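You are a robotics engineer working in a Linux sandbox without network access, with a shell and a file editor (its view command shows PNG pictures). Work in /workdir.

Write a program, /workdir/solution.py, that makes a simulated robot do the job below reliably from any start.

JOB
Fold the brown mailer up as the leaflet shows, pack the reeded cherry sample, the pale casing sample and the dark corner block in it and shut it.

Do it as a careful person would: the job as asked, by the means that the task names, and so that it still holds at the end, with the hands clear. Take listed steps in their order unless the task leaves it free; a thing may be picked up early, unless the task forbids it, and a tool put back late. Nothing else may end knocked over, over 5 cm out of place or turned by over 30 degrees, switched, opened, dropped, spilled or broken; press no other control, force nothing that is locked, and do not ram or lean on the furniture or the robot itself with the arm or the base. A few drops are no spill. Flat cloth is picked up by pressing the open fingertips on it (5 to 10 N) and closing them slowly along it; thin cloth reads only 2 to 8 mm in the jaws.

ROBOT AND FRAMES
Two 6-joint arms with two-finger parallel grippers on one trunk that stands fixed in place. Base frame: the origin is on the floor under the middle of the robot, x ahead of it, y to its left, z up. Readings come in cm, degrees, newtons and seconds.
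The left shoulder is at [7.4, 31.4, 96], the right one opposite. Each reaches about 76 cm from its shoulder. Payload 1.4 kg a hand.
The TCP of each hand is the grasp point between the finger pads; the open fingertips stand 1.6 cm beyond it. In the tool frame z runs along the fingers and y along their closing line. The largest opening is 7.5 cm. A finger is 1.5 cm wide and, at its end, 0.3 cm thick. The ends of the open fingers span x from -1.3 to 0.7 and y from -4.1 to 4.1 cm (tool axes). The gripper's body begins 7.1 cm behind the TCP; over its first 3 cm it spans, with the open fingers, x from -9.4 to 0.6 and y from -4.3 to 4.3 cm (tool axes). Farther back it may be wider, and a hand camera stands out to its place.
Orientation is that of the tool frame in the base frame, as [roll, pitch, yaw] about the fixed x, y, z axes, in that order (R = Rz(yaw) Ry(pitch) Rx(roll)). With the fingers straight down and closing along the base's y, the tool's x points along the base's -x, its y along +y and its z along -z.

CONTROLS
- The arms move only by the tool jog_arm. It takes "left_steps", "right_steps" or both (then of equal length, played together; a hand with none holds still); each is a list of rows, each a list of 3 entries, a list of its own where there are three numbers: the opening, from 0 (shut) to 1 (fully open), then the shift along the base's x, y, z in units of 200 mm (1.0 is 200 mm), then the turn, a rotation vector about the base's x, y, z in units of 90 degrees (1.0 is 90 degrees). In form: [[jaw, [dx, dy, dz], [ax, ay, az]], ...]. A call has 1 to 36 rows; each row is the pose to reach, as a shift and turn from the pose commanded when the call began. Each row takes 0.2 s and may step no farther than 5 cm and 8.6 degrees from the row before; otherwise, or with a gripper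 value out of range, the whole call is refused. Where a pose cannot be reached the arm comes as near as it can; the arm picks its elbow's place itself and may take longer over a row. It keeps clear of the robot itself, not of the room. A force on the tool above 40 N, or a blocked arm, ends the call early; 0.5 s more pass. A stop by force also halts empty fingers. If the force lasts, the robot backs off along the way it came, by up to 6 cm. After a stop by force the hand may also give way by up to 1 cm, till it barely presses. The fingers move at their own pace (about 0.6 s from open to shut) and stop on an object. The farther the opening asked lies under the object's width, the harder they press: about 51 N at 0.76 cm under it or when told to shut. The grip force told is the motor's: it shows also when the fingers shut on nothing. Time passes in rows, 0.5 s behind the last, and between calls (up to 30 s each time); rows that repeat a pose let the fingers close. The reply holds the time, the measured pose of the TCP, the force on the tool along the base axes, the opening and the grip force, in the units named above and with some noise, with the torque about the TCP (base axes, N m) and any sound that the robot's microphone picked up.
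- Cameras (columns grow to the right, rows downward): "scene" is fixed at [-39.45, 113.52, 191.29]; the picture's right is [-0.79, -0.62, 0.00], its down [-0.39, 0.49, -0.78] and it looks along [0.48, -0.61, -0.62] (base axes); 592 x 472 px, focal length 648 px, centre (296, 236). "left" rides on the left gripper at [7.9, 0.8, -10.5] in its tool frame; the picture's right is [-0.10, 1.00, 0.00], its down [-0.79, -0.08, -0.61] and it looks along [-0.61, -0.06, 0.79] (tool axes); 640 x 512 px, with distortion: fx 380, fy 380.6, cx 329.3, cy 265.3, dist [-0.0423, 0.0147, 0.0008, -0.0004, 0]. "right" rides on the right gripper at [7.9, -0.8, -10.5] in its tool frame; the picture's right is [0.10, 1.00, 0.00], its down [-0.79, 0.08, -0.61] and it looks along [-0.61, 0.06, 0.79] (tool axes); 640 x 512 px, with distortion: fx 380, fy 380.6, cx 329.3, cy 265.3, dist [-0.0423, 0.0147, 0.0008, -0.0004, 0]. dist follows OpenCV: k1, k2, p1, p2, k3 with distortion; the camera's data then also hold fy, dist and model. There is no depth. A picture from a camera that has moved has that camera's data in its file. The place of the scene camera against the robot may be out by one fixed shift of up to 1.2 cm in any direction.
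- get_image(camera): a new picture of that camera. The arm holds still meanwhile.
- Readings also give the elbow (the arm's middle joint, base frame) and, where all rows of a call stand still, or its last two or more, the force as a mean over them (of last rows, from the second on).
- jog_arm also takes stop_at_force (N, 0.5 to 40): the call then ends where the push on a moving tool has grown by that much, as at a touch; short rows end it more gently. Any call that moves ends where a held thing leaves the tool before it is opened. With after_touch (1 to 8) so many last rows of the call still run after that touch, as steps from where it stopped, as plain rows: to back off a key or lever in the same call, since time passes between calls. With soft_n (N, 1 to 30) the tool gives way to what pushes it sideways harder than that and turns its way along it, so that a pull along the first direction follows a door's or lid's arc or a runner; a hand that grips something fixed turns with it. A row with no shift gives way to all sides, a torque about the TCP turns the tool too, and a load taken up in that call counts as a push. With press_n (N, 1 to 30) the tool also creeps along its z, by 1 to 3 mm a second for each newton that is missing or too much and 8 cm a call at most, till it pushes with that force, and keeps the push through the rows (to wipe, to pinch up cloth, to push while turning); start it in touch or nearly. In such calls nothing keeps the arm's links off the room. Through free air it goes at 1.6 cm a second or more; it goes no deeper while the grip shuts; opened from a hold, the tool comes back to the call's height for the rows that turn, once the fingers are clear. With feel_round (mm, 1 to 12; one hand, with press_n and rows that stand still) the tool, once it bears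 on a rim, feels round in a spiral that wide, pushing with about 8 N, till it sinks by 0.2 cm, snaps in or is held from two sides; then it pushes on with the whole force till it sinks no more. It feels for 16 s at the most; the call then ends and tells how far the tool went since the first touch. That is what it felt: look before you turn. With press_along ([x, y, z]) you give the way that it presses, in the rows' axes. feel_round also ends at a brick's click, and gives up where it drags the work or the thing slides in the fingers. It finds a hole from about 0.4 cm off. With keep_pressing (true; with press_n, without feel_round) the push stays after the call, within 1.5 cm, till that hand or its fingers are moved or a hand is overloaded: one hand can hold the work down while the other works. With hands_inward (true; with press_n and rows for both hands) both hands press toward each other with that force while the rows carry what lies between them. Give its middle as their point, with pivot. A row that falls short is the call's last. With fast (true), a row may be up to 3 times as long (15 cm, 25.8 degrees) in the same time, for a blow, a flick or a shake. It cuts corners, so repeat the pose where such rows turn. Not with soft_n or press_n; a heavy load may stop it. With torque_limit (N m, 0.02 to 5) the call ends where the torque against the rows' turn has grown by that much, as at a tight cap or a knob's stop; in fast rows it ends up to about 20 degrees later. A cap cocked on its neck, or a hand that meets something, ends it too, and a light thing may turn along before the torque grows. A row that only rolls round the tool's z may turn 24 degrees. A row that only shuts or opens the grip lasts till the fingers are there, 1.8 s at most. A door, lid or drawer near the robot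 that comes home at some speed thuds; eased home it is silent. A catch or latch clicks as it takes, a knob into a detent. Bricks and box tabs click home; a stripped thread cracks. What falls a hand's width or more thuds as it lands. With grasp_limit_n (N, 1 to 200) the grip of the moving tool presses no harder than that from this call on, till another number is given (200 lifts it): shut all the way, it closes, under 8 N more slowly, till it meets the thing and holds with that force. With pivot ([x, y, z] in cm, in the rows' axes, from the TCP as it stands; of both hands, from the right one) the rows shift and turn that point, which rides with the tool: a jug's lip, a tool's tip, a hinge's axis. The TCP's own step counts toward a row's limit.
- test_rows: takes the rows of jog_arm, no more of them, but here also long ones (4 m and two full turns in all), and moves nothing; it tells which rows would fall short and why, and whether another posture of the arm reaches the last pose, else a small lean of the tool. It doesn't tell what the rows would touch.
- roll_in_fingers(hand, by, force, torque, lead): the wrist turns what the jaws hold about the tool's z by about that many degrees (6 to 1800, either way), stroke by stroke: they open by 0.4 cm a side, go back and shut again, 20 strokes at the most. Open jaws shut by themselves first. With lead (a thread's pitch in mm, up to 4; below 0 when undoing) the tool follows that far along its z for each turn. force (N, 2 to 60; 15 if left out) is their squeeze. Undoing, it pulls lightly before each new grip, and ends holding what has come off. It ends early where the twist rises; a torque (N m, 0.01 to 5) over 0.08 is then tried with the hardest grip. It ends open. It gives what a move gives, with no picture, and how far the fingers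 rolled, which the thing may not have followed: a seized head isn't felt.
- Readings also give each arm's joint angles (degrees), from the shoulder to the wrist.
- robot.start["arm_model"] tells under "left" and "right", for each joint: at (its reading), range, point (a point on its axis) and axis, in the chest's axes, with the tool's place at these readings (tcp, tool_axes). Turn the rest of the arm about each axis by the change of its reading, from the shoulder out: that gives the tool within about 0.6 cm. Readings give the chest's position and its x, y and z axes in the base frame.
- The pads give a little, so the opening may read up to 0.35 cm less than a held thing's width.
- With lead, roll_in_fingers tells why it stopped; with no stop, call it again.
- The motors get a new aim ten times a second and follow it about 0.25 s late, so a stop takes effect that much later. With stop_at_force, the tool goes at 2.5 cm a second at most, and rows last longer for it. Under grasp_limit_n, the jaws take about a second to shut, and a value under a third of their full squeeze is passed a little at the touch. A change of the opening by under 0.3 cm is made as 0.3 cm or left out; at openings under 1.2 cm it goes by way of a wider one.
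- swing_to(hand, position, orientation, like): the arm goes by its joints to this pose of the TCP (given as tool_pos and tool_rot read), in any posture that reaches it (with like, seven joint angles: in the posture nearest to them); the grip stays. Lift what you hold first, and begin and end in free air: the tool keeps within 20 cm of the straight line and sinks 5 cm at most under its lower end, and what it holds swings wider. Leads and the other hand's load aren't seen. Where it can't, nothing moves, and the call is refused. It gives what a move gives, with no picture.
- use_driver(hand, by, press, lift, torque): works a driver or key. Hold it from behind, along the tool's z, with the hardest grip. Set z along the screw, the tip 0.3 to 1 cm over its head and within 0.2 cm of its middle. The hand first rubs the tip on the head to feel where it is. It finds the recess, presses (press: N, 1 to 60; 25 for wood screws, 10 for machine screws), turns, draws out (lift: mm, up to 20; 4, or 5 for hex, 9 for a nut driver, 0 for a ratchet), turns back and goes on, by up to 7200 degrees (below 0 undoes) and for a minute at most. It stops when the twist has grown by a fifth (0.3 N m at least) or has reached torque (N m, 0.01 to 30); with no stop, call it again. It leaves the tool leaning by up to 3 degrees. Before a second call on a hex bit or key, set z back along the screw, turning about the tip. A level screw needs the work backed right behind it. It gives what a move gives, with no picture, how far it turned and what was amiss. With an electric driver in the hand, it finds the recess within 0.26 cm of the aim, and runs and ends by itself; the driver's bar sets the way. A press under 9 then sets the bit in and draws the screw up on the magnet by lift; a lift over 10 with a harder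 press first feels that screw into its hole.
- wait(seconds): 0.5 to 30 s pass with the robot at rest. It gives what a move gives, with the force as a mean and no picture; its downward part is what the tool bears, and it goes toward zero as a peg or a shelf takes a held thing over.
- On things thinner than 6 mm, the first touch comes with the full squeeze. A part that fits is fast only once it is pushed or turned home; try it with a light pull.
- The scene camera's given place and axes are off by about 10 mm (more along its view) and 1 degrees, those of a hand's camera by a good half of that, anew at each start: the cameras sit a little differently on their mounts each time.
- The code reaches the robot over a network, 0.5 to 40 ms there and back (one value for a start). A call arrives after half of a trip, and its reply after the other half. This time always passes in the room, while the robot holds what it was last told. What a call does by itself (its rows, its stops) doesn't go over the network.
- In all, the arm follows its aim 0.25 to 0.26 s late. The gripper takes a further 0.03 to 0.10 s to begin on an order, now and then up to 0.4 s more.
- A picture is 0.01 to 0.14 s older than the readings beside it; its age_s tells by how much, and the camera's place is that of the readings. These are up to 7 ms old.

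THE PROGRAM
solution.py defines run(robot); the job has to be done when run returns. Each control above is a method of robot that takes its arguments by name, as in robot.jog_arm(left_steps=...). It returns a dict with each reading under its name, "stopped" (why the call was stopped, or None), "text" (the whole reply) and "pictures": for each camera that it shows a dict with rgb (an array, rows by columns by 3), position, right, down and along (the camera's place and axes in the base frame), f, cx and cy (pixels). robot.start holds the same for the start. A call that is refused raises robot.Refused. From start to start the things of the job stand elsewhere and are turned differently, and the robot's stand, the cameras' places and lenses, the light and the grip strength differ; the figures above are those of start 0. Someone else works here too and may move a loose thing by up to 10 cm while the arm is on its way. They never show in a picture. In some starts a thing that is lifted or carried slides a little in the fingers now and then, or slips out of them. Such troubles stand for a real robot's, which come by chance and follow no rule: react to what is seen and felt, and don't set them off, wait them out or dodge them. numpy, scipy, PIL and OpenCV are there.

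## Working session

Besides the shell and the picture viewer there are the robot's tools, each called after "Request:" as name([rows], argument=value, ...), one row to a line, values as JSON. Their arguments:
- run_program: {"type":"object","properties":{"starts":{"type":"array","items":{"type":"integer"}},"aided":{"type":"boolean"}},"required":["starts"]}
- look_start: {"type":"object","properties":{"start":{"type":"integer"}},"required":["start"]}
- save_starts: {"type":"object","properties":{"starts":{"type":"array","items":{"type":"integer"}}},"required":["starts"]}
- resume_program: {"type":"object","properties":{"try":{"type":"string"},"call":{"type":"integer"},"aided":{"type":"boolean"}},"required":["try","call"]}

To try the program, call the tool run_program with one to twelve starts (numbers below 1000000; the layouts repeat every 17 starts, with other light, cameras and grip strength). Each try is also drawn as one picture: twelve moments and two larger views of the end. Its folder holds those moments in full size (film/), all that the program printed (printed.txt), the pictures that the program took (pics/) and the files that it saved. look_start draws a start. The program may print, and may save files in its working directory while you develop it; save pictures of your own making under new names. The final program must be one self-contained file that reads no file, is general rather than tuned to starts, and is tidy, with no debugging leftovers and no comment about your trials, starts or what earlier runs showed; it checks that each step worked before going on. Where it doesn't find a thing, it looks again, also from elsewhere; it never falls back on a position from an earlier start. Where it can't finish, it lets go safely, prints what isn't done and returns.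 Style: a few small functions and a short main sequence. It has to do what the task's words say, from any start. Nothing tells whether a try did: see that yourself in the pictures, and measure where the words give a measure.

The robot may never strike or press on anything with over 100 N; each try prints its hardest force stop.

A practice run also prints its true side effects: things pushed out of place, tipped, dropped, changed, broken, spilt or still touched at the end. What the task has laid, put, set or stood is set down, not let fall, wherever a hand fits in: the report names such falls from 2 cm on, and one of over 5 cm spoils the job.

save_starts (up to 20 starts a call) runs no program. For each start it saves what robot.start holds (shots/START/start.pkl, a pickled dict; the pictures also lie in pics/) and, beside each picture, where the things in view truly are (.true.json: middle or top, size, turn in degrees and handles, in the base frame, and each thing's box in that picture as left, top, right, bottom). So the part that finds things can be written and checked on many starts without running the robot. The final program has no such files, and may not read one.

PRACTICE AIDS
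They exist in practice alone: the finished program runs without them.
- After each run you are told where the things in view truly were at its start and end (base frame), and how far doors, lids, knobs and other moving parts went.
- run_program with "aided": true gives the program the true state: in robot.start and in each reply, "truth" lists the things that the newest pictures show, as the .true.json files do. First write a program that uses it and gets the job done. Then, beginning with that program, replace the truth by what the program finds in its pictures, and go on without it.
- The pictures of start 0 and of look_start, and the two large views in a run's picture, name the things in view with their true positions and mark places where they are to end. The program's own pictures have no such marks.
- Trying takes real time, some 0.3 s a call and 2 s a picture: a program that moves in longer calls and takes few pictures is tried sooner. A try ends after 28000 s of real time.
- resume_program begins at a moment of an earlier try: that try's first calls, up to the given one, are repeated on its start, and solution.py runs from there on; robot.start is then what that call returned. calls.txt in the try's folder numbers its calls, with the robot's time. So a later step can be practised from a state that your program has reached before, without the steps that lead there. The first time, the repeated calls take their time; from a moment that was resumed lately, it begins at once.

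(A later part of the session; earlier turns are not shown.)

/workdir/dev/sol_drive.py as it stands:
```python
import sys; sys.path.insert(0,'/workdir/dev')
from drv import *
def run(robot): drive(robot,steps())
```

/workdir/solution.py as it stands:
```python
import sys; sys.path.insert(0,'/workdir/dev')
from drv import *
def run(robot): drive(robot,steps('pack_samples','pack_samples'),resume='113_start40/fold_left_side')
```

```bash
cd /workdir && cat src/a_core.py
```

```text
"""Folds the brown mailer, packs the three wood samples in it and shuts it.

Lengths are in cm, angles in degrees and forces in N. Places are given in the robot's base
frame, but with heights counted from the table top.
"""
import contextlib
import itertools
import re
from collections import namedtuple

import cv2
import numpy as np
from scipy.ndimage import gaussian_filter1d, map_coordinates
from scipy.optimize import least_squares
from scipy.spatial.transform import Rotation

HANDS = ('left', 'right')
SIGN = {'left': 1, 'right': -1}
OTHER = {'left': 'right', 'right': 'left'}
TABLE_HEIGHT = 74  # nominal; the calibration takes up the difference


class Trouble(Exception):
    """A step did not go as it should."""


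class Hitch(Trouble):
    """A move was stopped, refused or out of reach."""


# ---------------------------------------------------------------- geometry

X, Y, Z = np.eye(3)
ORIGIN = np.zeros(3)
inv, norm = np.linalg.inv, np.linalg.norm


def vec(*values):
    return np.array(values, float)


def cos(angle):
    return np.cos(np.radians(angle))


def sin(angle):
    return np.sin(np.radians(angle))


def unit(v):
    return v / (norm(v, axis=-1, keepdims=True) + 1e-12)


def wrap(angle, period=360):
    return (angle + period / 2) % period - period / 2


def bearing(v):
    return np.degrees(np.arctan2(v[1], v[0]))


def rot(axis, angle):
    x, y, z = axis
    cross = np.array([[0, -z, y], [z, 0, -x], [-y, x, 0]])
    return np.eye(3) + sin(angle) * cross + (1 - cos(angle)) * cross @ cross


def rotvec(R):
    return Rotation.from_matrix(R).as_rotvec(degrees=True)


def pose(p=ORIGIN, R=np.eye(3)):
    T = np.eye(4)
    T[:3, :3], T[:3, 3] = R, p
    return T


def twist(v):
    """The pose of a shift v[:3] and a rotation vector v[3:]."""
    return pose(v[:3], rot(unit(v[3:]), norm(v[3:])))


def flat_pose(x, y, yaw=0):
    return pose([x, y, 0], rot(Z, yaw))


def spoke(angle):
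    """The way a panel points, outward and up, when it is raised by this angle."""
    return vec(cos(angle), 0, sin(angle))


def hinged(point, axis, angle):
    R = rot(axis, angle)
    return pose(point - R @ point, R)


def apply(T, points):
    return np.asarray(points, float) @ T[:3, :3].T + T[:3, 3]


def difference(a, b):
    """Shift and rotation vector that lead from pose a to pose b."""
    return b[:3, 3] - a[:3, 3], rotvec(b[:3, :3] @ a[:3, :3].T)


def blend(a, b, share):
    shift, turn = difference(a, b)
    return pose(a[:3, 3] + shift * share, rot(unit(turn), norm(turn) * share) @ a[:3, :3])


# ---------------------------------------------------------------- hand poses

# A waypoint: the pose T of a point of the hand (counted from between the fingertips), the force
# that the hand is to exert there, and the gap between the fingers.
Way = namedtuple('Way', 'T point push gap')
FULL_GAP = 7.5


def tool(tilt=0, lean=0, spin=0, yaw=0):
    """Fingers down and the camera on the robot's side; then the camera is spun toward the middle,
    and the top of the hand is leaned toward the robot and tilted outward."""
    down = np.column_stack([-Y, -X, -Z])
    return rot(Y, tilt) @ rot(Z, yaw) @ rot(X, lean) @ rot(Z, -spin) @ down


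def pad(gap, x=0):
    """The tip of the outer finger, which with spin -90 is the far one; -pad() is the other."""
    return vec(x, -gap / 2, 0)


class Side:
    """Makes waypoints in one hand's half of the table, so that a step serves for either hand.

    Its axes are outward, away from the robot and up, squared to the given pose."""

    def __init__(self, hand, centre):
        quarters = round(bearing(centre[:, 0]) / 90) + 1
        self.hand = hand
        self.mirror = np.diag([1, -SIGN[hand], 1, 1])
        self.frame = centre @ pose(R=rot(Z, -90 * quarters) @ np.diag([-SIGN[hand], 1, 1]))

    def __call__(self, p, R, push=ORIGIN, gap=0, point=ORIGIN):
        return Way(self.frame @ pose(p, R) @ self.mirror, self.mirror[:3, :3] @ point,
                   self.frame[:3, :3] @ push, gap)

    def local(self, p):
        return apply(inv(self.frame), p)


# ---------------------------------------------------------------- arms

TIP = pose([0, 0, 1.6])
JOINT_RANGE = vec([-148, -88, 2, -88, 2, -118], [173, 118, 175, 88, 178, 118])
WORK_RANGE = vec([-140, -80, 25, -84, 6, -114], [165, 112, 168, 84, 174, 114])
STIFFNESS = vec(80, 80, 80, 10, 10, 10)  # N m / rad
FRICTION = vec(.2, .75, .45, .35, .35, .35)  # by how much a moving joint trails its aim


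def shoulder(hand):
    return vec(6, 30 * SIGN[hand])


def forward(hand, q):
    """The pose between the fingertips for joint angles q, with each joint's place and axis."""
    s = SIGN[hand]
    points = vec([6, 0, 91.91], [8, 0, 96], [8, 0, 122.4], [32.5, 0, 128.4], [39.9, 0, 132.35],
                 [43.43, 0, 128.4], [58.13, 0, 124]) + [0, 30 * s, -TABLE_HEIGHT]
    T, places, axes = np.eye(4), [], []
    for point, axis, angle in zip(points, (-s * Z, Y, Y, Y, s * Z, -s * X), q - [0, 0, 90, 0, 90, 0]):
        places.append(apply(T, point))
        axes.append(T[:3, :3] @ axis)
        T = T @ hinged(point, axis, angle)
    return T @ pose(points[6], rot(Y, 90)), np.array(places), np.array(axes)


def inverse(hand, goal, q, point, limits):
    """Joint angles near q that bring the hand's point to the goal, and by how much they miss."""
    for _ in range(40):
        T, places, axes = forward(hand, q)
        T = T @ pose(point)
        shift, turn = difference(T, goal)
        miss = np.r_[shift, 5 * np.radians(turn)]
        jacobian = np.vstack([np.cross(axes, T[:3, 3] - places).T, 5 * axes.T])
        for _ in range(3):
            step = np.degrees(np.linalg.solve(jacobian.T @ jacobian + .3 * np.eye(6), jacobian.T @ miss))
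            jacobian[:, (q <= limits[0]) & (step < 0) | (q >= limits[1]) & (step > 0)] = 0
        q = np.clip(q + step / max(1, abs(step).max() / 15), *limits)
        if abs(step).max() < .02:
            break
    return q, norm(miss)


class Arm:
    """One arm, with the errors of its readings and the give and friction of its joints."""

    def __init__(self, hand, start):
        self.hand = hand
        self.errors = np.zeros(15)  # of the joint zeros, the camera mount and the shoulder's place
        self.heading, self.point = np.zeros(6), ORIGIN
        self.read(start)
        self.mount = inv(self.reading @ TIP) @ camera_pose(start['pictures'][hand])
        self.sent, self.goal, self.bias = self.reading, self.q, np.zeros(6)
        self.gap, self.push = min(self.opening, FULL_GAP), ORIGIN
        self.adrift = True  # whether the robot's commanded pose is only roughly known

    def read(self, reply):
        p, angles, joints, self.opening = (
            reply[f'{self.hand}_{key}'] for key in ('tool_pos', 'tool_rot', 'joint angles', 'opening'))
        self.reading = pose(p - TABLE_HEIGHT * Z, Rotation.from_euler('xyz', angles, degrees=True).as_matrix())
        self.q = inverse(self.hand, self.reading @ TIP, np.delete(joints, 2), ORIGIN, JOINT_RANGE)[0]

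    def tip(self, q, errors=None):
        errors = self.errors if errors is None else errors
        return pose(errors[12:]) @ forward(self.hand, q + errors[:6])[0]

    def camera(self, q, errors=None):
        errors = self.errors if errors is None else errors
        return self.tip(q, errors) @ self.mount @ twist(errors[6:12])

    def place(self):
        """Where the point of the last waypoint has got to."""
        return apply(self.tip(self.q), self.point)

    def solve(self, T, point, q=None):
        if q is None:
            q = vec(-SIGN[self.hand] * bearing(T[:2, 3] - shoulder(self.hand)), 40, 90, 45, 90, 0)
        zeros = self.errors[:6]
        q, miss = inverse(self.hand, pose(-self.errors[12:]) @ T, q + zeros, point, WORK_RANGE + zeros)
        return q - zeros, miss

    def reaches(self, way):
        q, miss = self.solve(way.T, way.point)
        return miss < .1 and q[2] > 33

    def row(self, q, motion):
        """The command that brings the joints to q against their friction and the wanted push."""
        self.heading = np.where(abs(motion) > .04, np.sign(motion), self.heading)
        T, places, axes = forward(self.hand, q)
        give = np.degrees(np.cross(axes, apply(T, self.point) - places) @ self.push / 100 / STIFFNESS)
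        aim = np.clip(q + self.bias + self.heading * FRICTION + give, *JOINT_RANGE)
        return forward(self.hand, aim)[0] @ inv(TIP), self.gap

    def plan(self, ways, step, turn):
        rows, before = [], self.q
        for way in ways:
            start, push, gap = self.tip(self.goal) @ pose(way.point), self.push, self.gap
            shift, angle = difference(start, way.T)
            count = int(np.ceil(max(1, norm(shift) / step, norm(angle) / turn, norm(way.push - push) / 3)))
            self.point = way.point
            for share in np.arange(1, count + 1) / count:
                q, miss = self.solve(blend(start, way.T, share), way.point, self.goal)
                if miss > 1.5:
                    raise Hitch(f'the {self.hand} hand does not reach {way.T[:3, 3].round()}')
                self.push, self.gap = push + (way.push - push) * share, gap + (way.gap - gap) * share
                rows.append(self.row(q, q - before))
                self.goal = before = q
        return rows

    def correct(self, tolerance):
        """Rows that aim beyond the goal by part of what is still missing."""
        if norm(difference(self.tip(self.q), self.tip(self.goal))[0]) <= tolerance:
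            return []
        lag = self.goal - self.q
        lag[abs(lag) <= [.04, .04, .06, .1, .12, .3]] = 0
        change, rows = lag * np.where(np.sign(lag) == self.heading, .3, .05), []
        for _ in range(2):
            self.bias = np.clip(self.bias + change, -8, 8)
            rows.append(self.row(self.goal, lag))
        return rows


class Rig:
    """The robot: moves its hands along waypoints and takes pictures."""

    def __init__(self, robot):
        self.robot, self.clicks = robot, 0
        self.arms = {hand: Arm(hand, robot.start) for hand in HANDS}

    def call(self, control, **arguments):
        try:
            reply = getattr(self.robot, control)(**arguments)
        except self.robot.Refused as refusal:
            raise Hitch(f'{control} was refused: {refusal}')
        self.clicks += str(reply.get('heard')).count('click')
        for hand, arm in self.arms.items():
            if f'{hand}_tool_pos' in reply:
                arm.read(reply)
        return reply

    def wait(self, seconds):
        self.call('wait', seconds=seconds)

    def look(self, hand):
        """Takes a picture. As the hand is in free air then, its commanded pose is set anew if need be."""
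        arm = self.arms[hand]
        if arm.adrift:
            angles = Rotation.from_matrix(arm.sent[:3, :3]).as_euler('xyz', degrees=True)
            self.call('swing_to', hand=hand, position=(arm.sent[:3, 3] + TABLE_HEIGHT * Z).tolist(),
                      orientation=angles.tolist(), like=np.insert(arm.q, 2, 0).tolist())
            arm.adrift = False
        return Picture(self.call('get_image', camera=hand)['pictures'][hand], arm.camera(arm.q))

    def jaws(self, hand, gap, force=200):
        """Moves the fingers alone, and limits their force from now on."""
        self.arms[hand].gap = gap
        self.play({hand: [(self.arms[hand].sent, gap)] * 5}, grasp_limit_n=force)

    def relax(self, *hands):
        """Forgets the corrections that were made for a load."""
        for hand in hands or HANDS:
            self.arms[hand].bias = np.zeros(6)

    def go(self, hand, *ways, **options):
        self.move({hand: ways}, **options)

    def move(self, paths, step=2.5, turn=7, within=None, tries=4):
        """Moves along the paths; with `within`, closes in on their ends to that distance."""
        try:
            self.play({hand: self.arms[hand].plan(ways, step, turn) for hand, ways in paths.items()})
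            for _ in range(tries if within else 0):
                self.play({hand: self.arms[hand].correct(within) for hand in paths})
        except Hitch:
            self.relax(*paths)
            for hand in paths:
                self.arms[hand].goal, self.arms[hand].push = self.arms[hand].q, ORIGIN
            raise

    def play(self, rows, **options):
        """Plays the hands' rows together, split up to the robot's limits."""
        hands = [hand for hand in rows if rows[hand]]
        fine, before = [], [self.arms[hand].sent for hand in hands]
        for i in range(max(map(len, rows.values()))):
            poses, gaps = zip(*(rows[hand][min(i, len(rows[hand]) - 1)] for hand in hands))
            count = 1 + int(max(max(norm(shift) / 4.8, norm(turn) / 8.3)
                                for shift, turn in map(difference, before, poses)))
            fine += [[(blend(a, b, (k + 1) / count), gap) for a, b, gap in zip(before, poses, gaps)]
                     for k in range(count)]
            before = poses
        for first in range(0, len(fine), 36):
            steps = {}
            for hand, part in zip(hands, zip(*fine[first:first + 36])):
                arm = self.arms[hand]
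                changes = [(gap, *difference(arm.sent, T)) for T, gap in part]
                steps[f'{hand}_steps'] = [[float(np.clip(gap / FULL_GAP, 0, 1)), (shift / 20).tolist(),
                                           (turn / 90).tolist()] for gap, shift, turn in changes]
                arm.sent = part[-1][0]
            reply = self.call('jog_arm', **steps, **options)
            stop = reply['stopped'] or next((key for key in reply if 'out of reach' in key), None)
            if stop:
                for hand in HANDS if 'force' in stop else hands:
                    self.arms[hand].sent, self.arms[hand].adrift = self.arms[hand].reading, True
                if 'held thing left' not in stop:
                    raise Hitch(stop)
                done = first + int(re.search(r'row (\d+)', stop).group(1)) - 1
                return self.play(dict(zip(hands, zip(*fine[done:]))))
```

```bash
cd /workdir && cp dev/sol_drive.py solution.py && cat src/d_fold.py
```

```text
# ---------------------------------------------------------------- the back and front walls

HALF_DEPTH = 5.65  # from the base's middle to the creases of these walls
SET_TIME = 9  # how long a crease is held so that it keeps its fold


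def across(angle):
    """The way a panel's edge moves while it is raised through this angle."""
    return spoke(angle + 90)


def pinches_card(job, hand):
    return .1 < job.arms[hand].opening < .5


def lift_edge(job, skew):
    """Raises the front wall's edge by friction with one finger and slips the other finger under it."""
    side, arm, gap, half = job.side('right'), job.arms['right'], 6.75, 3.5

    def at(out, z, tilt=0, lean=-5, yaw=skew, inward=0, down=0):
        return side([11.95 + out, half - 2, z], tool(tilt, lean, 90, yaw), vec(-inward, 0, -down), gap,
                    vec(.54, half, 0))

    def arc(z, *slant, inward=7):
        return at(np.sqrt(17.6 ** 2 - z * z) - 17.6, z, *slant, inward=inward)

    job.relax('right')
    job.go('right', at(4, 10), at(2.5, 5), at(1, 1))
    job.go('right', at(1, -.4, down=.5), step=.3)
    floor = side.local(arm.place())[2] - .25
    job.go('right', *[at(0, floor, inward=force, down=.5) for force in (4, 8, 8)], step=.2)
    job.go('right', at(0, floor, inward=7, down=.5), at(0, .7, inward=7), step=.15)
    job.go('right', arc(1.5), arc(2.24, 8, 10), arc(3.1, 12, 20, 4), arc(3.2, 14, 21, -4, inward=5),
           arc(3.4, 29, 21, -8, inward=2.8), step=.5)
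    picture = job.look('right')
    folds = best(picture.fit(job.mailer.folded({'back': angle}, root='back'), ('back', 'front'), (), (.7, .4))
                 for angle in (0, 10))[0].folds
    if 17.6 * sin(folds['back']) + 6.3 * sin(folds['front']) < 2:
        job.go('right', at(1, 6, 10, 10))
        return False
    point = vec(.54, -half, -2.2)
    place = side.local(apply(arm.tip(arm.goal), point))
    job.go('right', side(place + .5 * Z, tool(29, 21, 90, -13), gap=gap, point=point),
           side(place + Z, tool(22, 33, 90, -10), gap=gap, point=point), turn=5)
    job.go('right', side([9.45, -2, 2.6], tool(55), gap=5.25, point=pad(5.25)), step=.5, turn=5)
    return True


def pinch_base(job):
    """With a finger under the front wall, reaches in over it and pinches the base."""
    side, crease = job.side('right'), vec(-HALF_DEPTH, -4, .15)
    job.go('right', *[side(crease + 17.6 * spoke(angle) + (4 - angle / 6) * Y, tool(54, angle - 10), gap=5.25,
                           point=pad(5.25) - 2.4 * Z) for angle in (18, 26, 34)])
    job.go('right', *[side(crease + 10.3 * spoke(33), tool(56, 24), gap=gap, point=pad(gap))
                      for gap in (5.25, 3.75, 3, 2.25, 1.5, .75, .3, 0, 0, 0)], step=1)
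    return pinches_card(job, 'right')


@retried('the blank could not be lifted', 5)
def take_base(job):
    """The left hand holds the blank down till the right one has its base between the fingers."""
    def holding(out, z, down=0, tilt=55):
        return job.side('left')([out, 0, z], tool(tilt), -down * Z)

    job.relax()
    job.go('right', pointing('right', job.mailer.T[:3, 3] - 9 * Y, 18, 15, 5, gap=FULL_GAP))
    job.see('right')
    job.go('left', holding(12, 8), holding(8.5, 1.2))
    job.go('left', holding(8.5, .1, 2), holding(8.5, .1, 14), step=.4)
    job.see('right')
    pinched = any(lift_edge(job, skew) for skew in (7, 7, 12, 7)) and pinch_base(job)
    job.go('left', holding(8.5, .3), holding(12, 3.5), holding(32, 10, tilt=30), aloft('left'))
    return pinched or let_go(job, 'right')


def at_crease(hand, y):
    """A hand's side of the back crease, once the blank has been slid to bring that to y."""
    return Side(hand, flat_pose(FLAT_PLACE[0, 3], y))


def on_base(y, angle, push=ORIGIN, gap=0, radius=10.3):
    return at_crease('right', y)(vec(0, -4, .15) + radius * spoke(angle), tool(90 - angle, 24), push, gap)


def flip_base(job, y):
    """Turns the base over against the table, which folds the back crease as far as the ears allow."""
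    def at(crease, angle, down=0):
        way = on_base(crease, angle, -down * Z)
        return way._replace(T=way.T @ pose(4.93 * Z), point=4.93 * Z)

    job.go('right', at(-24, 33), *[at(-24, angle, 3) for angle in range(40, 131, 5)], at(-24, 135, 5))
    job.wait(6)
    job.go('right', *[at(-24, angle, 2) for angle in range(130, 69, -10)], at(-20, 70), at(y, 70),
           *[at(y, angle, 1) for angle in (60, 45, 35, 25)], within=.2)


def overfold_back(job, y):
    """A left fingertip folds the back wall far enough that it will stand upright."""
    side, crease, base = at_crease('left', y), vec(0, -3.5, .15), 25

    def at(wall, force=0):
        return side(crease + 5.2 * spoke(wall - base) - .2 * across(wall - base),
                    tool(np.interp(wall, [80, 150], [60, 45]), 20), force * across(wall - base))

    def beside(out, z, tilt):
        return side(crease + [out, 0, z], tool(tilt, 20))

    job.relax('left')
    job.go('left', beside(24, 8, 50), beside(12, 3.5, 60), at(70), within=.3)
    for walls in (80, 90, 100), (110, 120, 130), (138, 145), (151, 156), (160,):
        stages = [(wall, np.interp(wall, [70, 130, 158], [0, 10, 16])) for wall in walls]
        job.move({'left': [at(*stage) for stage in stages],
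                  'right': [on_base(y, base, .3 * force * across(base) - [.7 * force * sin(wall - base), 0, 2])
                            for wall, force in stages]}, step=.5, within=.3, tries=2)
    job.wait(12)
    job.relax()
    job.move({'left': [at(140, 7), at(120, 4), at(100), at(80), beside(14, 4, 60), beside(28, 9, 40), aloft('left')],
              'right': [on_base(y, base, vec(-inward, 0, -1)) for inward in (5, 3, 0)]})


def fold_back_wall(job):
    y = 2
    take_base(job)
    flip_base(job, y)
    overfold_back(job, y)
    if not pinches_card(job, 'right'):
        raise Trouble('the blank slipped out of the fingers')
    job.go('right', *[on_base(y, angle, -Z) for angle in (40, 55, 70, 86)], within=.2)
    job.relax()
    job.go('right', *[on_base(y, 86, gap=gap) for gap in (2.2, 5.2, 5.2)], on_base(y, 86, gap=5.2, radius=22),
           aloft('right'))
    job.mailer = Mailer(flat_pose(FLAT_PLACE[0, 3], y - HALF_DEPTH), {'back': 78}, 'back')


def on_front_wall(job, back, front=0, radius=3.2, gap=0, down=0):
    """The left fingers on both faces of the front wall, while the back wall lies on the table."""
    place = vec(HALF_DEPTH, -5, .15) + 11.3 * spoke(180 - back) + radius * spoke(180 - back - front)
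    return job.side('left')(place, tool(back + front - 90, 28), -down * Z, gap)


@retried('the front wall could not be pinched')
def take_front_wall(job):
    job.relax()
    job.go('left', pointing('left', apply(job.mailer.T, [2, 9, 0]), 26, 30, 12))
    back, _ = job.see('left', 'back', 'front')
    job.go('left', on_front_wall(job, back, 0, 13, 6), on_front_wall(job, back, gap=6), within=.2)
    job.go('left', *[on_front_wall(job, back, gap=gap) for gap in (4.5, 3, 1.5, .75, 0, 0, 0)])
    return pinches_card(job, 'left') or let_go(job, 'left')


def fold_front_wall(job):
    """The left hand pinches the front wall, lays the base down and turns the box to face the robot."""
    take_front_wall(job)
    job.go('left', on_front_wall(job, min(job.mailer.folds['back'], 70)),
           *[on_front_wall(job, 60 * (1 - t), 90 * t) for t in np.linspace(0, 1, 6)],
           on_front_wall(job, 0, 90, down=2), step=1.5, turn=4)
    way, T = on_front_wall(job, 0, 90, down=1), job.mailer.T
    job.go('left', *[way._replace(T=blend(T, STATION, t) @ inv(T) @ way.T) for t in np.linspace(.1, 1, 10)], turn=5)
    job.mailer = Mailer(STATION, {'back': 82, 'front': 90})
    job.hold('left', job.side('left')([5, -HALF_DEPTH, 3.35], tool(28, 0, -90), -4 * Z))
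    if not pinches_card(job, 'left'):
        raise Trouble('the front wall slipped out of the fingers')


# ---------------------------------------------------------------- the side walls

def overlook(job, hand, *creases, **options):
    """Looks at the box from the hand's side and measures it."""
    job.relax(hand)
    job.go(hand, job.side(hand)([22.5, -7, 18], tool(35, 11)), step=3)
    return job.see(hand, *creases, **options)


def fold_of(job, hand, flap, expected, wall='back'):
    """Looks at the box and gives the fold of a flap."""
    overlook(job, hand, wall, guesses=[{flap: expected * share} for share in (1, .6, 0)])
    job.expect({flap: job.picture.scan(job.mailer, flap)})
    return job.mailer.folds[flap]


def rocked(job, hand, angle):
    """The holding hand's waypoint that lifts the working hand's end of the box off the table."""
    edge = job.side(OTHER[hand]).frame @ pose(9.8 * X)
    return job.grip._replace(T=edge @ pose(R=rot(Y, angle)) @ inv(edge) @ job.grip.T, push=ORIGIN)


@retried('the {} {} ear does not stay folded')
def fold_ear(job, hand, wall):
    """A fingertip swings the ear of the 'back' or 'front' wall inward, far enough that it stays."""
    side, end = job.side(hand), 1 if wall == 'back' else -1

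    def at(angle, radius=4, z=None, force=0):
        if wall == 'back':  # the hand leans late, or it would bear on the ear's top edge
            slope, z = 89, z or 1.8
            slant = (np.interp(angle, [75, 105], [50, 45]),
                     np.interp(angle, [-25, 0, 30, 60, 90, 105], [9, 0, 0, 12, 35, 45]))
        else:
            slope, z = 90, z or 3
            slant = np.interp(angle, [45, 110], [15, 40]), 25 - max(0, angle) / 14.5
        inside = radius * sin(angle) - .6 * cos(angle)
        return side([9.5 + radius * cos(angle) + .5 * sin(angle),
                     end * (HALF_DEPTH + z * cos(slope) - inside * sin(slope)), z * sin(slope) + inside * cos(slope)],
                    tool(*slant), -force * vec(sin(angle), end * cos(angle), 0))

    if wall == 'back':  # this ear may have been bent far outward on the table
        approach, last = [at(0, 14, 12), at(-25, 8, 4), at(-56, 6.3), at(-56), at(-40), at(-25)], 141
    else:
        approach, last = [at(-30, 5, 11), at(-32)], 136
    job.go(hand, *approach, step=2, within=.3)
    for angles in (0, 15, 30), (45, 60), (75, 90), (105, 120), (last,):
        job.go(hand, *[at(angle, force=min(2, 1 + angle / 45)) for angle in angles], step=1, within=.3, tries=3)
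    job.wait(SET_TIME)
    job.relax(hand)
    job.go(hand, at(110), at(90), at(70), at(60, 5, 10))
    return fold_of(job, hand, f'{hand} {wall} ear', 82) > 74


def swing_up(job, hand, start, arc):
    """Rocks the box, slips a fingertip under its side flap and takes that up along the arc."""
    side = job.side(hand)
    job.move({OTHER[hand]: [rocked(job, hand, 8)],
              hand: [side([start[0], 0, 10], tool(45, 25)), side([start[0], 0, start[2]], tool(56, 25))]}, within=.3)
    job.go(hand, side([start[1], 0, start[2]], tool(56, 25)), step=1)
    job.move({OTHER[hand]: [rocked(job, hand, 8), rocked(job, hand, 4), job.grip], hand: arc}, step=1)


@retried('the top of the {} wall does not stay folded')
def crease_top(job, hand):
    """Pre-folds the narrow top of the side wall while the front ear still holds the outer wall down."""
    side = job.side(hand)

    def arc(angle, force=0):
        return side(vec(16.12, 0, .15) + 4.5 * spoke(angle) - .35 * across(angle),
                    tool(55 - max(0, angle - 110) * .4, 25), force * across(angle))

    swing_up(job, hand, (27, 20.5, 1.2), [arc(angle) for angle in (20, 35, 50)])
    for angles in (70, 90, 110), (125, 140, 152):
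        job.go(hand, *[arc(angle, 3) for angle in angles], step=1, within=.3)
    job.wait(SET_TIME)
    job.relax(hand)
    job.go(hand, arc(130), arc(100), arc(80), side([22, 0, 10], tool(35, 25)))
    return fold_of(job, hand, f'{hand} top', 85) > 58


def straighten_back(job, hand):
    """Nudges the back wall from behind, by its wing, till it is nearly upright; any farther, and the
    wing would be in the side wall's way."""
    def at(out, away, z=12.5):
        return job.side(hand)([out, away, z], tool(55, 8))

    for depth in 7.6, 7.2, 6.8:
        if job.mailer.folds['back'] >= 85.5:
            return
        job.go(hand, at(19, 6, 14), at(17, 11, 13.5), at(10.5, 10.5), at(10.5, 9))
        job.go(hand, at(10.5, depth), step=.4, within=.2)
        job.relax(hand)
        job.go(hand, at(10.5, 9), at(10.5, 10), at(19, 10, 14))
        overlook(job, hand, 'back')
    if job.mailer.folds['back'] < 81:
        raise Trouble('the back wall does not stay upright')


@retried('the {} outer wall does not stay up')
def raise_outer_wall(job, hand):
    side = job.side(hand)

    def arc(angle, force=0):
        return side(vec(9.83, 0, .15) + 4.6 * spoke(angle) - .35 * across(angle), tool(58, 25), force * across(angle))

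    swing_up(job, hand, (21.5, 14.8, 1), [arc(angle) for angle in (20, 32, 45)])
    job.go(hand, *[arc(angle, angle / 15) for angle in (55, 65, 75, 83, 90)], step=.5, within=.3)
    job.wait(7)
    job.relax(hand)
    job.go(hand, arc(70), arc(45), side([17, 0, 4], tool(58, 25)), side([21, 0, 9], tool(50, 25)))
    return fold_of(job, hand, f'{hand} outer', 48) > 37


@retried('the {} inner wall does not lock', 2)
def lock_inner_wall(job, hand):
    """One finger backs the outer wall while the other folds the inner wall down till its tabs click home."""
    overlook(job, hand, 'back', f'{hand} outer')
    straighten_back(job, hand)
    side = job.side(hand)

    def at(place, tilt, gap, push=ORIGIN):
        return side(place + .3 * Y, tool(tilt, 28), push, gap, pad(gap))

    def outer(angle, radius, tilt, force=0):
        return at(vec(9.83, 0, .15) + radius * spoke(angle) - .15 * across(angle), tilt,
                  (6.4 - radius) / sin(tilt + angle - 90), force * (across(angle) - spoke(angle)))

    def inner(angle, radius, tilt):
        x, _, z = vec(9.13, 0, 6.44) - radius * spoke(angle) + .15 * across(angle)
        gap = (10 - x) / cos(tilt)
        return at(vec(10, 0, z - gap * sin(tilt)), tilt, gap, -2 * cos(angle) * Z)

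    clicks = job.clicks
    job.go(hand, at(vec(21, 0, 8), 58, 6), at(vec(19, 0, 6), 58, 6), at(vec(16, 0, 4.4), 58, 6), within=.3)
    job.go(hand, outer(50, 4.5, 58), step=.5)
    job.go(hand, outer(60, 4.4, 50, 1), outer(70, 4.3, 42, 2), outer(80, 4.1, 33, 2), outer(90, 3.95, 24, 3),
           step=.4, turn=4, within=.3, tries=2)
    job.go(hand, inner(15, 4.7, 12), inner(30, 4.9, 6), inner(45, 5, 3), inner(60, 5.3, 1),
           step=.4, turn=4, within=.3, tries=2)
    job.go(hand, *[at(vec(10, 0, 1.6), 0, gap) for gap in (3.2, 2.8, 2.4, 2, 1.6, 1.2, .7, 0, 0, 0)], step=.4, turn=4)
    for forces in (3,), (3,), (200, 3), (3,):  # the tabs sink into their slots only under a light grip
        for force in forces:
            job.jaws(hand, 0, force)
        job.wait(SET_TIME)
        job.jaws(hand, 2)
        if job.clicks >= clicks + 2:
            job.expect({f'{hand} {name}': 90 for name in ('outer', 'top', 'inner', 'back ear', 'front ear')})
            return True
    return let_go(job, hand)


def seat_inner_wall(job, hand):
    """The inner finger strokes down the locked wall and draws its tabs all the way into their slots."""
    def at(z, force=0):
        return job.side(hand)([9 - .5 * (force == 0), .3, z], tool(0, 28), force * (X - Z), 3, -pad(3))

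    job.relax(hand)
    job.go(hand, at(1.6), at(4.2))
    job.go(hand, at(4.2, 3), at(2.2, 3), at(2.2, 3), at(2.2), step=.3)


def fold_side(job, hand):
    overlook(job, hand, 'back')
    fold_ear(job, hand, 'back')
    crease_top(job, hand)
    fold_ear(job, hand, 'front')
    straighten_back(job, hand)
    raise_outer_wall(job, hand)
    lock_inner_wall(job, hand)
    seat_inner_wall(job, hand)


def astride(side, gap=0, z=2.8, down=0):
    """The fingers on both faces of a finished side wall, the wrist leaning out of the other one's way."""
    return side([9.5, .3, z], tool(0, 40), -down * Z, gap)


def fold_right_side(job):
    fold_side(job, 'right')
    side, held = job.side('right'), job.grip._replace(push=ORIGIN, gap=3.75)
    job.relax()
    job.hold('right', *[astride(side, gap) for gap in (2.2, 2.2, .8, 0, 0)], astride(side, down=4))
    job.go('left', held, held, held, held._replace(T=pose([0, 5, 10]) @ held.T))


def fold_left_side(job):
    fold_side(job, 'left')
    job.relax()
    job.move({side.hand: [*[astride(side, 2.6)] * 3, astride(side, 2.6, 12), side([24, -6, 22], tool(10, 10))]
              for side in map(job.side, HANDS)})
    job.holder = None
    job.expect({'back': 90, 'front': 90})
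```

Request:
run_program(starts=[51,52,53,54,55,56,57,58,59,60,61,62], aided=true)

```text
start 51: the program ran to its end; ended at 983 s after 535 calls; force stops 0; side effects: none; picture: runs/119_start51/film.png
truly, at the start (base frame, cm): brown mailer middle [46.9, 10.9, 74.1], turned 51.0 degrees; reeded cherry sample middle [43.7, 41.3, 74.9], turned 103.0 degrees; brown mailer inside top [46.5, 11.2, 74.3], turned 51.0 degrees; pale casing sample middle [63.0, 39.2, 74.9], turned 153.0 degrees; dark corner block middle [49.8, -39.2, 74.9], turned 45.0 degrees; brown mailer tuck flap middle [26.8, 27.0, 74.1], turned to -0.0 degrees (shut 90.0, open 0.0); brown mailer lid middle [33.3, 21.9, 74.1], turned to -0.0 degrees (shut 90.0, open 0.0); brown mailer right lid wing middle [40.1, 30.5, 74.1], turned to 0.0 degrees (shut 90.0, open 0.0); brown mailer left inner wall middle [34.4, -4.6, 74.1], turned to 0.0 degrees (shut 90.0, open 0.0); brown mailer left lid wing middle [26.3, 13.3, 74.1], turned to 0.0 degrees (shut 90.0, open 0.0); brown mailer left wall top middle [36.5, -1.9, 74.1], turned to 0.0 degrees (shut 90.0, open 0.0); brown mailer back wall middle [40.0, 16.5, 74.1], turned to -0.0 degrees (shut 90.0, open 0.0); brown mailer left outer wall middle [38.7, 0.8, 74.1], turned to -0.0 degrees (shut 90.0, open 0.0); brown mailer left back ear middle [32.6, 7.0, 74.1], turned to 0.0 degrees (shut 90.0, open 0.0); brown mailer right back ear middle [47.6, 25.7, 74.1], turned to 0.0 degrees (shut 90.0, open 0.0); brown mailer left front ear middle [46.1, -3.8, 74.1], turned to -0.0 degrees (shut 90.0, open 0.0)
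truly, at the end (base frame, cm): brown mailer middle [43.4, 1.3, 74.1], turned -79.0 degrees; reeded cherry sample middle [42.9, 6.6, 75.2], turned 98.0 degrees; brown mailer inside top [43.7, 1.3, 74.3], turned -79.0 degrees; pale casing sample middle [44.9, -3.4, 75.2], turned 102.0 degrees; dark corner block middle [43.8, 1.3, 75.2], turned 100.0 degrees; brown mailer left wall top middle [41.6, 10.6, 80.4], turned to 90.8 degrees (shut 90.0, open 0.0); brown mailer left outer wall middle [41.5, 11.0, 77.3], turned to 89.6 degrees (shut 90.0, open 0.0); brown mailer left inner wall middle [41.7, 10.3, 77.3], turned to 88.6 degrees (shut 90.0, open 0.0); brown mailer left lid wing middle [41.9, 9.9, 77.9], turned to 89.0 degrees (shut 90.0, open 0.0); brown mailer right wall top middle [45.1, -8.1, 80.5], turned to 89.1 degrees (shut 90.0, open 0.0); brown mailer right outer wall middle [45.2, -8.4, 77.3], turned to 89.6 degrees (shut 90.0, open 0.0); brown mailer right inner wall middle [45.0, -7.7, 77.4], turned to 90.2 degrees (shut 90.0, open 0.0); brown mailer right lid wing middle [45.1, -7.3, 77.9], turned to 89.7 degrees (shut 90.0, open 0.0); brown mailer right back ear middle [48.1, -7.5, 77.1], turned to 89.5 degrees (shut 90.0, open 0.0); brown mailer lid middle [43.4, 1.3, 80.2], turned to 91.5 degrees (shut 90.0, open 0.0); brown mailer front wall middle [37.8, 0.2, 77.3], turned to 89.3 degrees (shut 90.0, open 0.0)
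truly, parts that move: brown mailer tuck flap turns from 90 (shut) to 0 (open) degrees: -0 at the start, -0 to 110.3 on the way, 88.1 at the end; brown mailer lid turns from 90 (shut) to 0 (open) degrees: -0 at the start, -5.8 to 91.5 on the way, 91.5 at the end; brown mailer right lid wing turns from 90 (shut) to 0 (open) degrees: 0 at the start, 0 to 152.5 on the way, 89.7 at the end; brown mailer left inner wall turns from 90 (shut) to 0 (open) degrees: 0 at the start, 0 to 105.9 on the way, 88.6 at the end; brown mailer left lid wing turns from 90 (shut) to 0 (open) degrees: 0 at the start, 0 to 149.5 on the way, 89 at the end; brown mailer left wall top turns from 90 (shut) to 0 (open) degrees: 0 at the start, 0 to 145.6 on the way, 90.8 at the end; brown mailer back wall turns from 90 (shut) to 0 (open) degrees: -0 at the start, -0 to 161 on the way, 90.9 at the end; brown mailer left outer wall turns from 90 (shut) to 0 (open) degrees: -0 at the start, -0.4 to 90.4 on the way, 89.6 at the end
survey 30; make_room 124; fold_back_wall 175; fold_front_wall 184; fold_right_side 279; fold_left_side 362; pack_samples 434; fold_wings 473; close_box 535; real 1678 sim 983

start 52: the program ran to its end; ended at 1029 s after 548 calls; force stops 0; side effects: none; picture: runs/119_start52/film.png
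truly, at the start (base frame, cm): brown mailer middle [37.4, -6.8, 74.1], turned -102.0 degrees; reeded cherry sample middle [29.8, 17.2, 74.9], turned -6.0 degrees; brown mailer inside top [37.8, -6.9, 74.3], turned -102.0 degrees; pale casing sample middle [41.3, 30.1, 74.9], turned 88.0 degrees; dark corner block middle [37.7, -39.5, 74.9], turned 80.0 degrees; brown mailer right outer wall middle [34.7, -19.6, 74.1], turned to -0.0 degrees (shut 90.0, open 0.0); brown mailer left front ear middle [31.4, 6.7, 74.1], turned to -0.0 degrees (shut 90.0, open 0.0); brown mailer right wall top middle [34.0, -23.0, 74.1], turned to 0.0 degrees (shut 90.0, open 0.0); brown mailer right back ear middle [43.4, -20.4, 74.1], turned to 0.0 degrees (shut 90.0, open 0.0); brown mailer right inner wall middle [33.3, -26.3, 74.1], turned to 0.0 degrees (shut 90.0, open 0.0); brown mailer right front ear middle [26.4, -16.8, 74.1], turned to -0.0 degrees (shut 90.0, open 0.0); brown mailer left wall top middle [40.8, 9.3, 74.1], turned to 0.0 degrees (shut 90.0, open 0.0); brown mailer left outer wall middle [40.1, 5.9, 74.1], turned to -0.0 degrees (shut 90.0, open 0.0); brown mailer left inner wall middle [41.5, 12.7, 74.1], turned to 0.0 degrees (shut 90.0, open 0.0); brown mailer back wall middle [46.0, -8.6, 74.1], turned to -0.0 degrees (shut 90.0, open 0.0); brown mailer front wall middle [28.8, -5.0, 74.1], turned to 0.0 degrees (shut 90.0, open 0.0)
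truly, at the end (base frame, cm): brown mailer middle [43.1, -0.2, 74.1], turned -88.0 degrees; reeded cherry sample middle [43.3, 5.0, 75.2], turned 91.0 degrees; brown mailer inside top [43.5, -0.2, 74.3], turned -88.0 degrees; pale casing sample middle [43.6, -5.0, 75.2], turned 94.0 degrees; dark corner block middle [43.5, 0.0, 75.2], turned 92.0 degrees; brown mailer right wall top middle [43.4, -9.7, 80.5], turned to 89.3 degrees (shut 90.0, open 0.0); brown mailer left wall top middle [42.8, 9.3, 80.5], turned to 89.7 degrees (shut 90.0, open 0.0); brown mailer right outer wall middle [43.4, -10.0, 77.3], turned to 89.6 degrees (shut 90.0, open 0.0); brown mailer left outer wall middle [42.7, 9.6, 77.3], turned to 89.6 degrees (shut 90.0, open 0.0); brown mailer right inner wall middle [43.4, -9.3, 77.4], turned to 90.1 degrees (shut 90.0, open 0.0); brown mailer right lid wing middle [43.5, -8.8, 77.9], turned to 91.4 degrees (shut 90.0, open 0.0); brown mailer left inner wall middle [42.8, 8.9, 77.4], turned to 89.6 degrees (shut 90.0, open 0.0); brown mailer left lid wing middle [42.9, 8.5, 77.9], turned to 89.0 degrees (shut 90.0, open 0.0); brown mailer right back ear middle [46.5, -9.6, 77.1], turned to 89.5 degrees (shut 90.0, open 0.0); brown mailer front wall middle [37.4, -0.4, 77.3], turned to 89.4 degrees (shut 90.0, open 0.0); brown mailer tuck flap middle [37.7, -0.4, 77.2], turned to 88.1 degrees (shut 90.0, open 0.0)
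truly, parts that move: brown mailer right outer wall turns from 90 (shut) to 0 (open) degrees: -0 at the start, -0 to 90.4 on the way, 89.6 at the end; brown mailer left front ear turns from 90 (shut) to 0 (open) degrees: -0 at the start, -1.4 to 144.5 on the way, 89.5 at the end; brown mailer right wall top turns from 90 (shut) to 0 (open) degrees: 0 at the start, 0 to 148.3 on the way, 89.3 at the end; brown mailer right back ear turns from 90 (shut) to 0 (open) degrees: 0 at the start, -77.8 to 147.2 on the way, 89.5 at the end; brown mailer right inner wall turns from 90 (shut) to 0 (open) degrees: 0 at the start, 0 to 109.2 on the way, 90.1 at the end; brown mailer right front ear turns from 90 (shut) to 0 (open) degrees: -0 at the start, -0 to 139.5 on the way, 89.5 at the end; brown mailer left wall top turns from 90 (shut) to 0 (open) degrees: 0 at the start, 0 to 148.6 on the way, 89.7 at the end; brown mailer left outer wall turns from 90 (shut) to 0 (open) degrees: -0 at the start, -0.3 to 90.4 on the way, 89.6 at the end
survey 32; make_room 145; fold_back_wall 192; fold_front_wall 199; fold_right_side 293; fold_left_side 374; pack_samples 448; fold_wings 490; close_box 548; real 1722 sim 1029

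start 53: the program ran to its end; ended at 1078 s after 613 calls; force stops 0; side effects: none; picture: runs/119_start53/film.png
truly, at the start (base frame, cm): brown mailer middle [42.9, -18.8, 74.1], turned -111.0 degrees; reeded cherry sample middle [66.4, 21.1, 74.9], turned 87.0 degrees; brown mailer inside top [43.2, -19.0, 74.3], turned -111.0 degrees; pale casing sample middle [56.7, 12.7, 74.9], turned 16.0 degrees; dark corner block middle [37.6, -54.4, 74.9], turned -91.0 degrees; brown mailer right front ear middle [30.4, -26.8, 74.1], turned to -0.0 degrees (shut 90.0, open 0.0); brown mailer right outer wall middle [38.1, -30.9, 74.1], turned to -0.0 degrees (shut 90.0, open 0.0); brown mailer right wall top middle [36.9, -34.2, 74.1], turned to 0.0 degrees (shut 90.0, open 0.0); brown mailer front wall middle [34.7, -15.6, 74.1], turned to 0.0 degrees (shut 90.0, open 0.0); brown mailer right inner wall middle [35.6, -37.3, 74.1], turned to 0.0 degrees (shut 90.0, open 0.0); brown mailer right back ear middle [46.6, -33.1, 74.1], turned to 0.0 degrees (shut 90.0, open 0.0); brown mailer back wall middle [51.1, -22.0, 74.1], turned to -0.0 degrees (shut 90.0, open 0.0); brown mailer left front ear middle [39.2, -4.5, 74.1], turned to -0.0 degrees (shut 90.0, open 0.0); brown mailer right lid wing middle [55.1, -35.5, 74.1], turned to 0.0 degrees (shut 90.0, open 0.0); brown mailer left outer wall middle [47.6, -6.7, 74.1], turned to -0.0 degrees (shut 90.0, open 0.0); brown mailer lid middle [59.1, -25.2, 74.1], turned to -0.0 degrees (shut 90.0, open 0.0)
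truly, at the end (base frame, cm): brown mailer middle [42.7, 1.2, 74.1], turned -85.0 degrees; reeded cherry sample middle [42.6, 6.3, 75.2], turned 92.0 degrees; brown mailer inside top [43.1, 1.2, 74.3], turned -85.0 degrees; pale casing sample middle [43.6, -3.9, 75.2], turned 96.0 degrees; dark corner block middle [42.9, 1.2, 75.2], turned -85.0 degrees; brown mailer left wall top middle [41.9, 10.7, 80.5], turned to 90.2 degrees (shut 90.0, open 0.0); brown mailer left outer wall middle [41.8, 11.0, 77.3], turned to 89.6 degrees (shut 90.0, open 0.0); brown mailer left lid wing middle [42.1, 9.9, 77.9], turned to 89.0 degrees (shut 90.0, open 0.0); brown mailer right wall top middle [43.5, -8.3, 80.5], turned to 86.6 degrees (shut 90.0, open 0.0); brown mailer right outer wall middle [43.6, -8.6, 77.3], turned to 89.6 degrees (shut 90.0, open 0.0); brown mailer right inner wall middle [43.5, -7.9, 77.4], turned to 92.7 degrees (shut 90.0, open 0.0); brown mailer right lid wing middle [43.6, -7.3, 77.9], turned to 93.0 degrees (shut 90.0, open 0.0); brown mailer right back ear middle [46.6, -8.0, 77.1], turned to 89.5 degrees (shut 90.0, open 0.0); brown mailer lid middle [42.8, 1.2, 80.2], turned to 91.5 degrees (shut 90.0, open 0.0); brown mailer front wall middle [37.0, 0.7, 77.3], turned to 89.4 degrees (shut 90.0, open 0.0); brown mailer tuck flap middle [37.3, 0.7, 77.2], turned to 88.1 degrees (shut 90.0, open 0.0)
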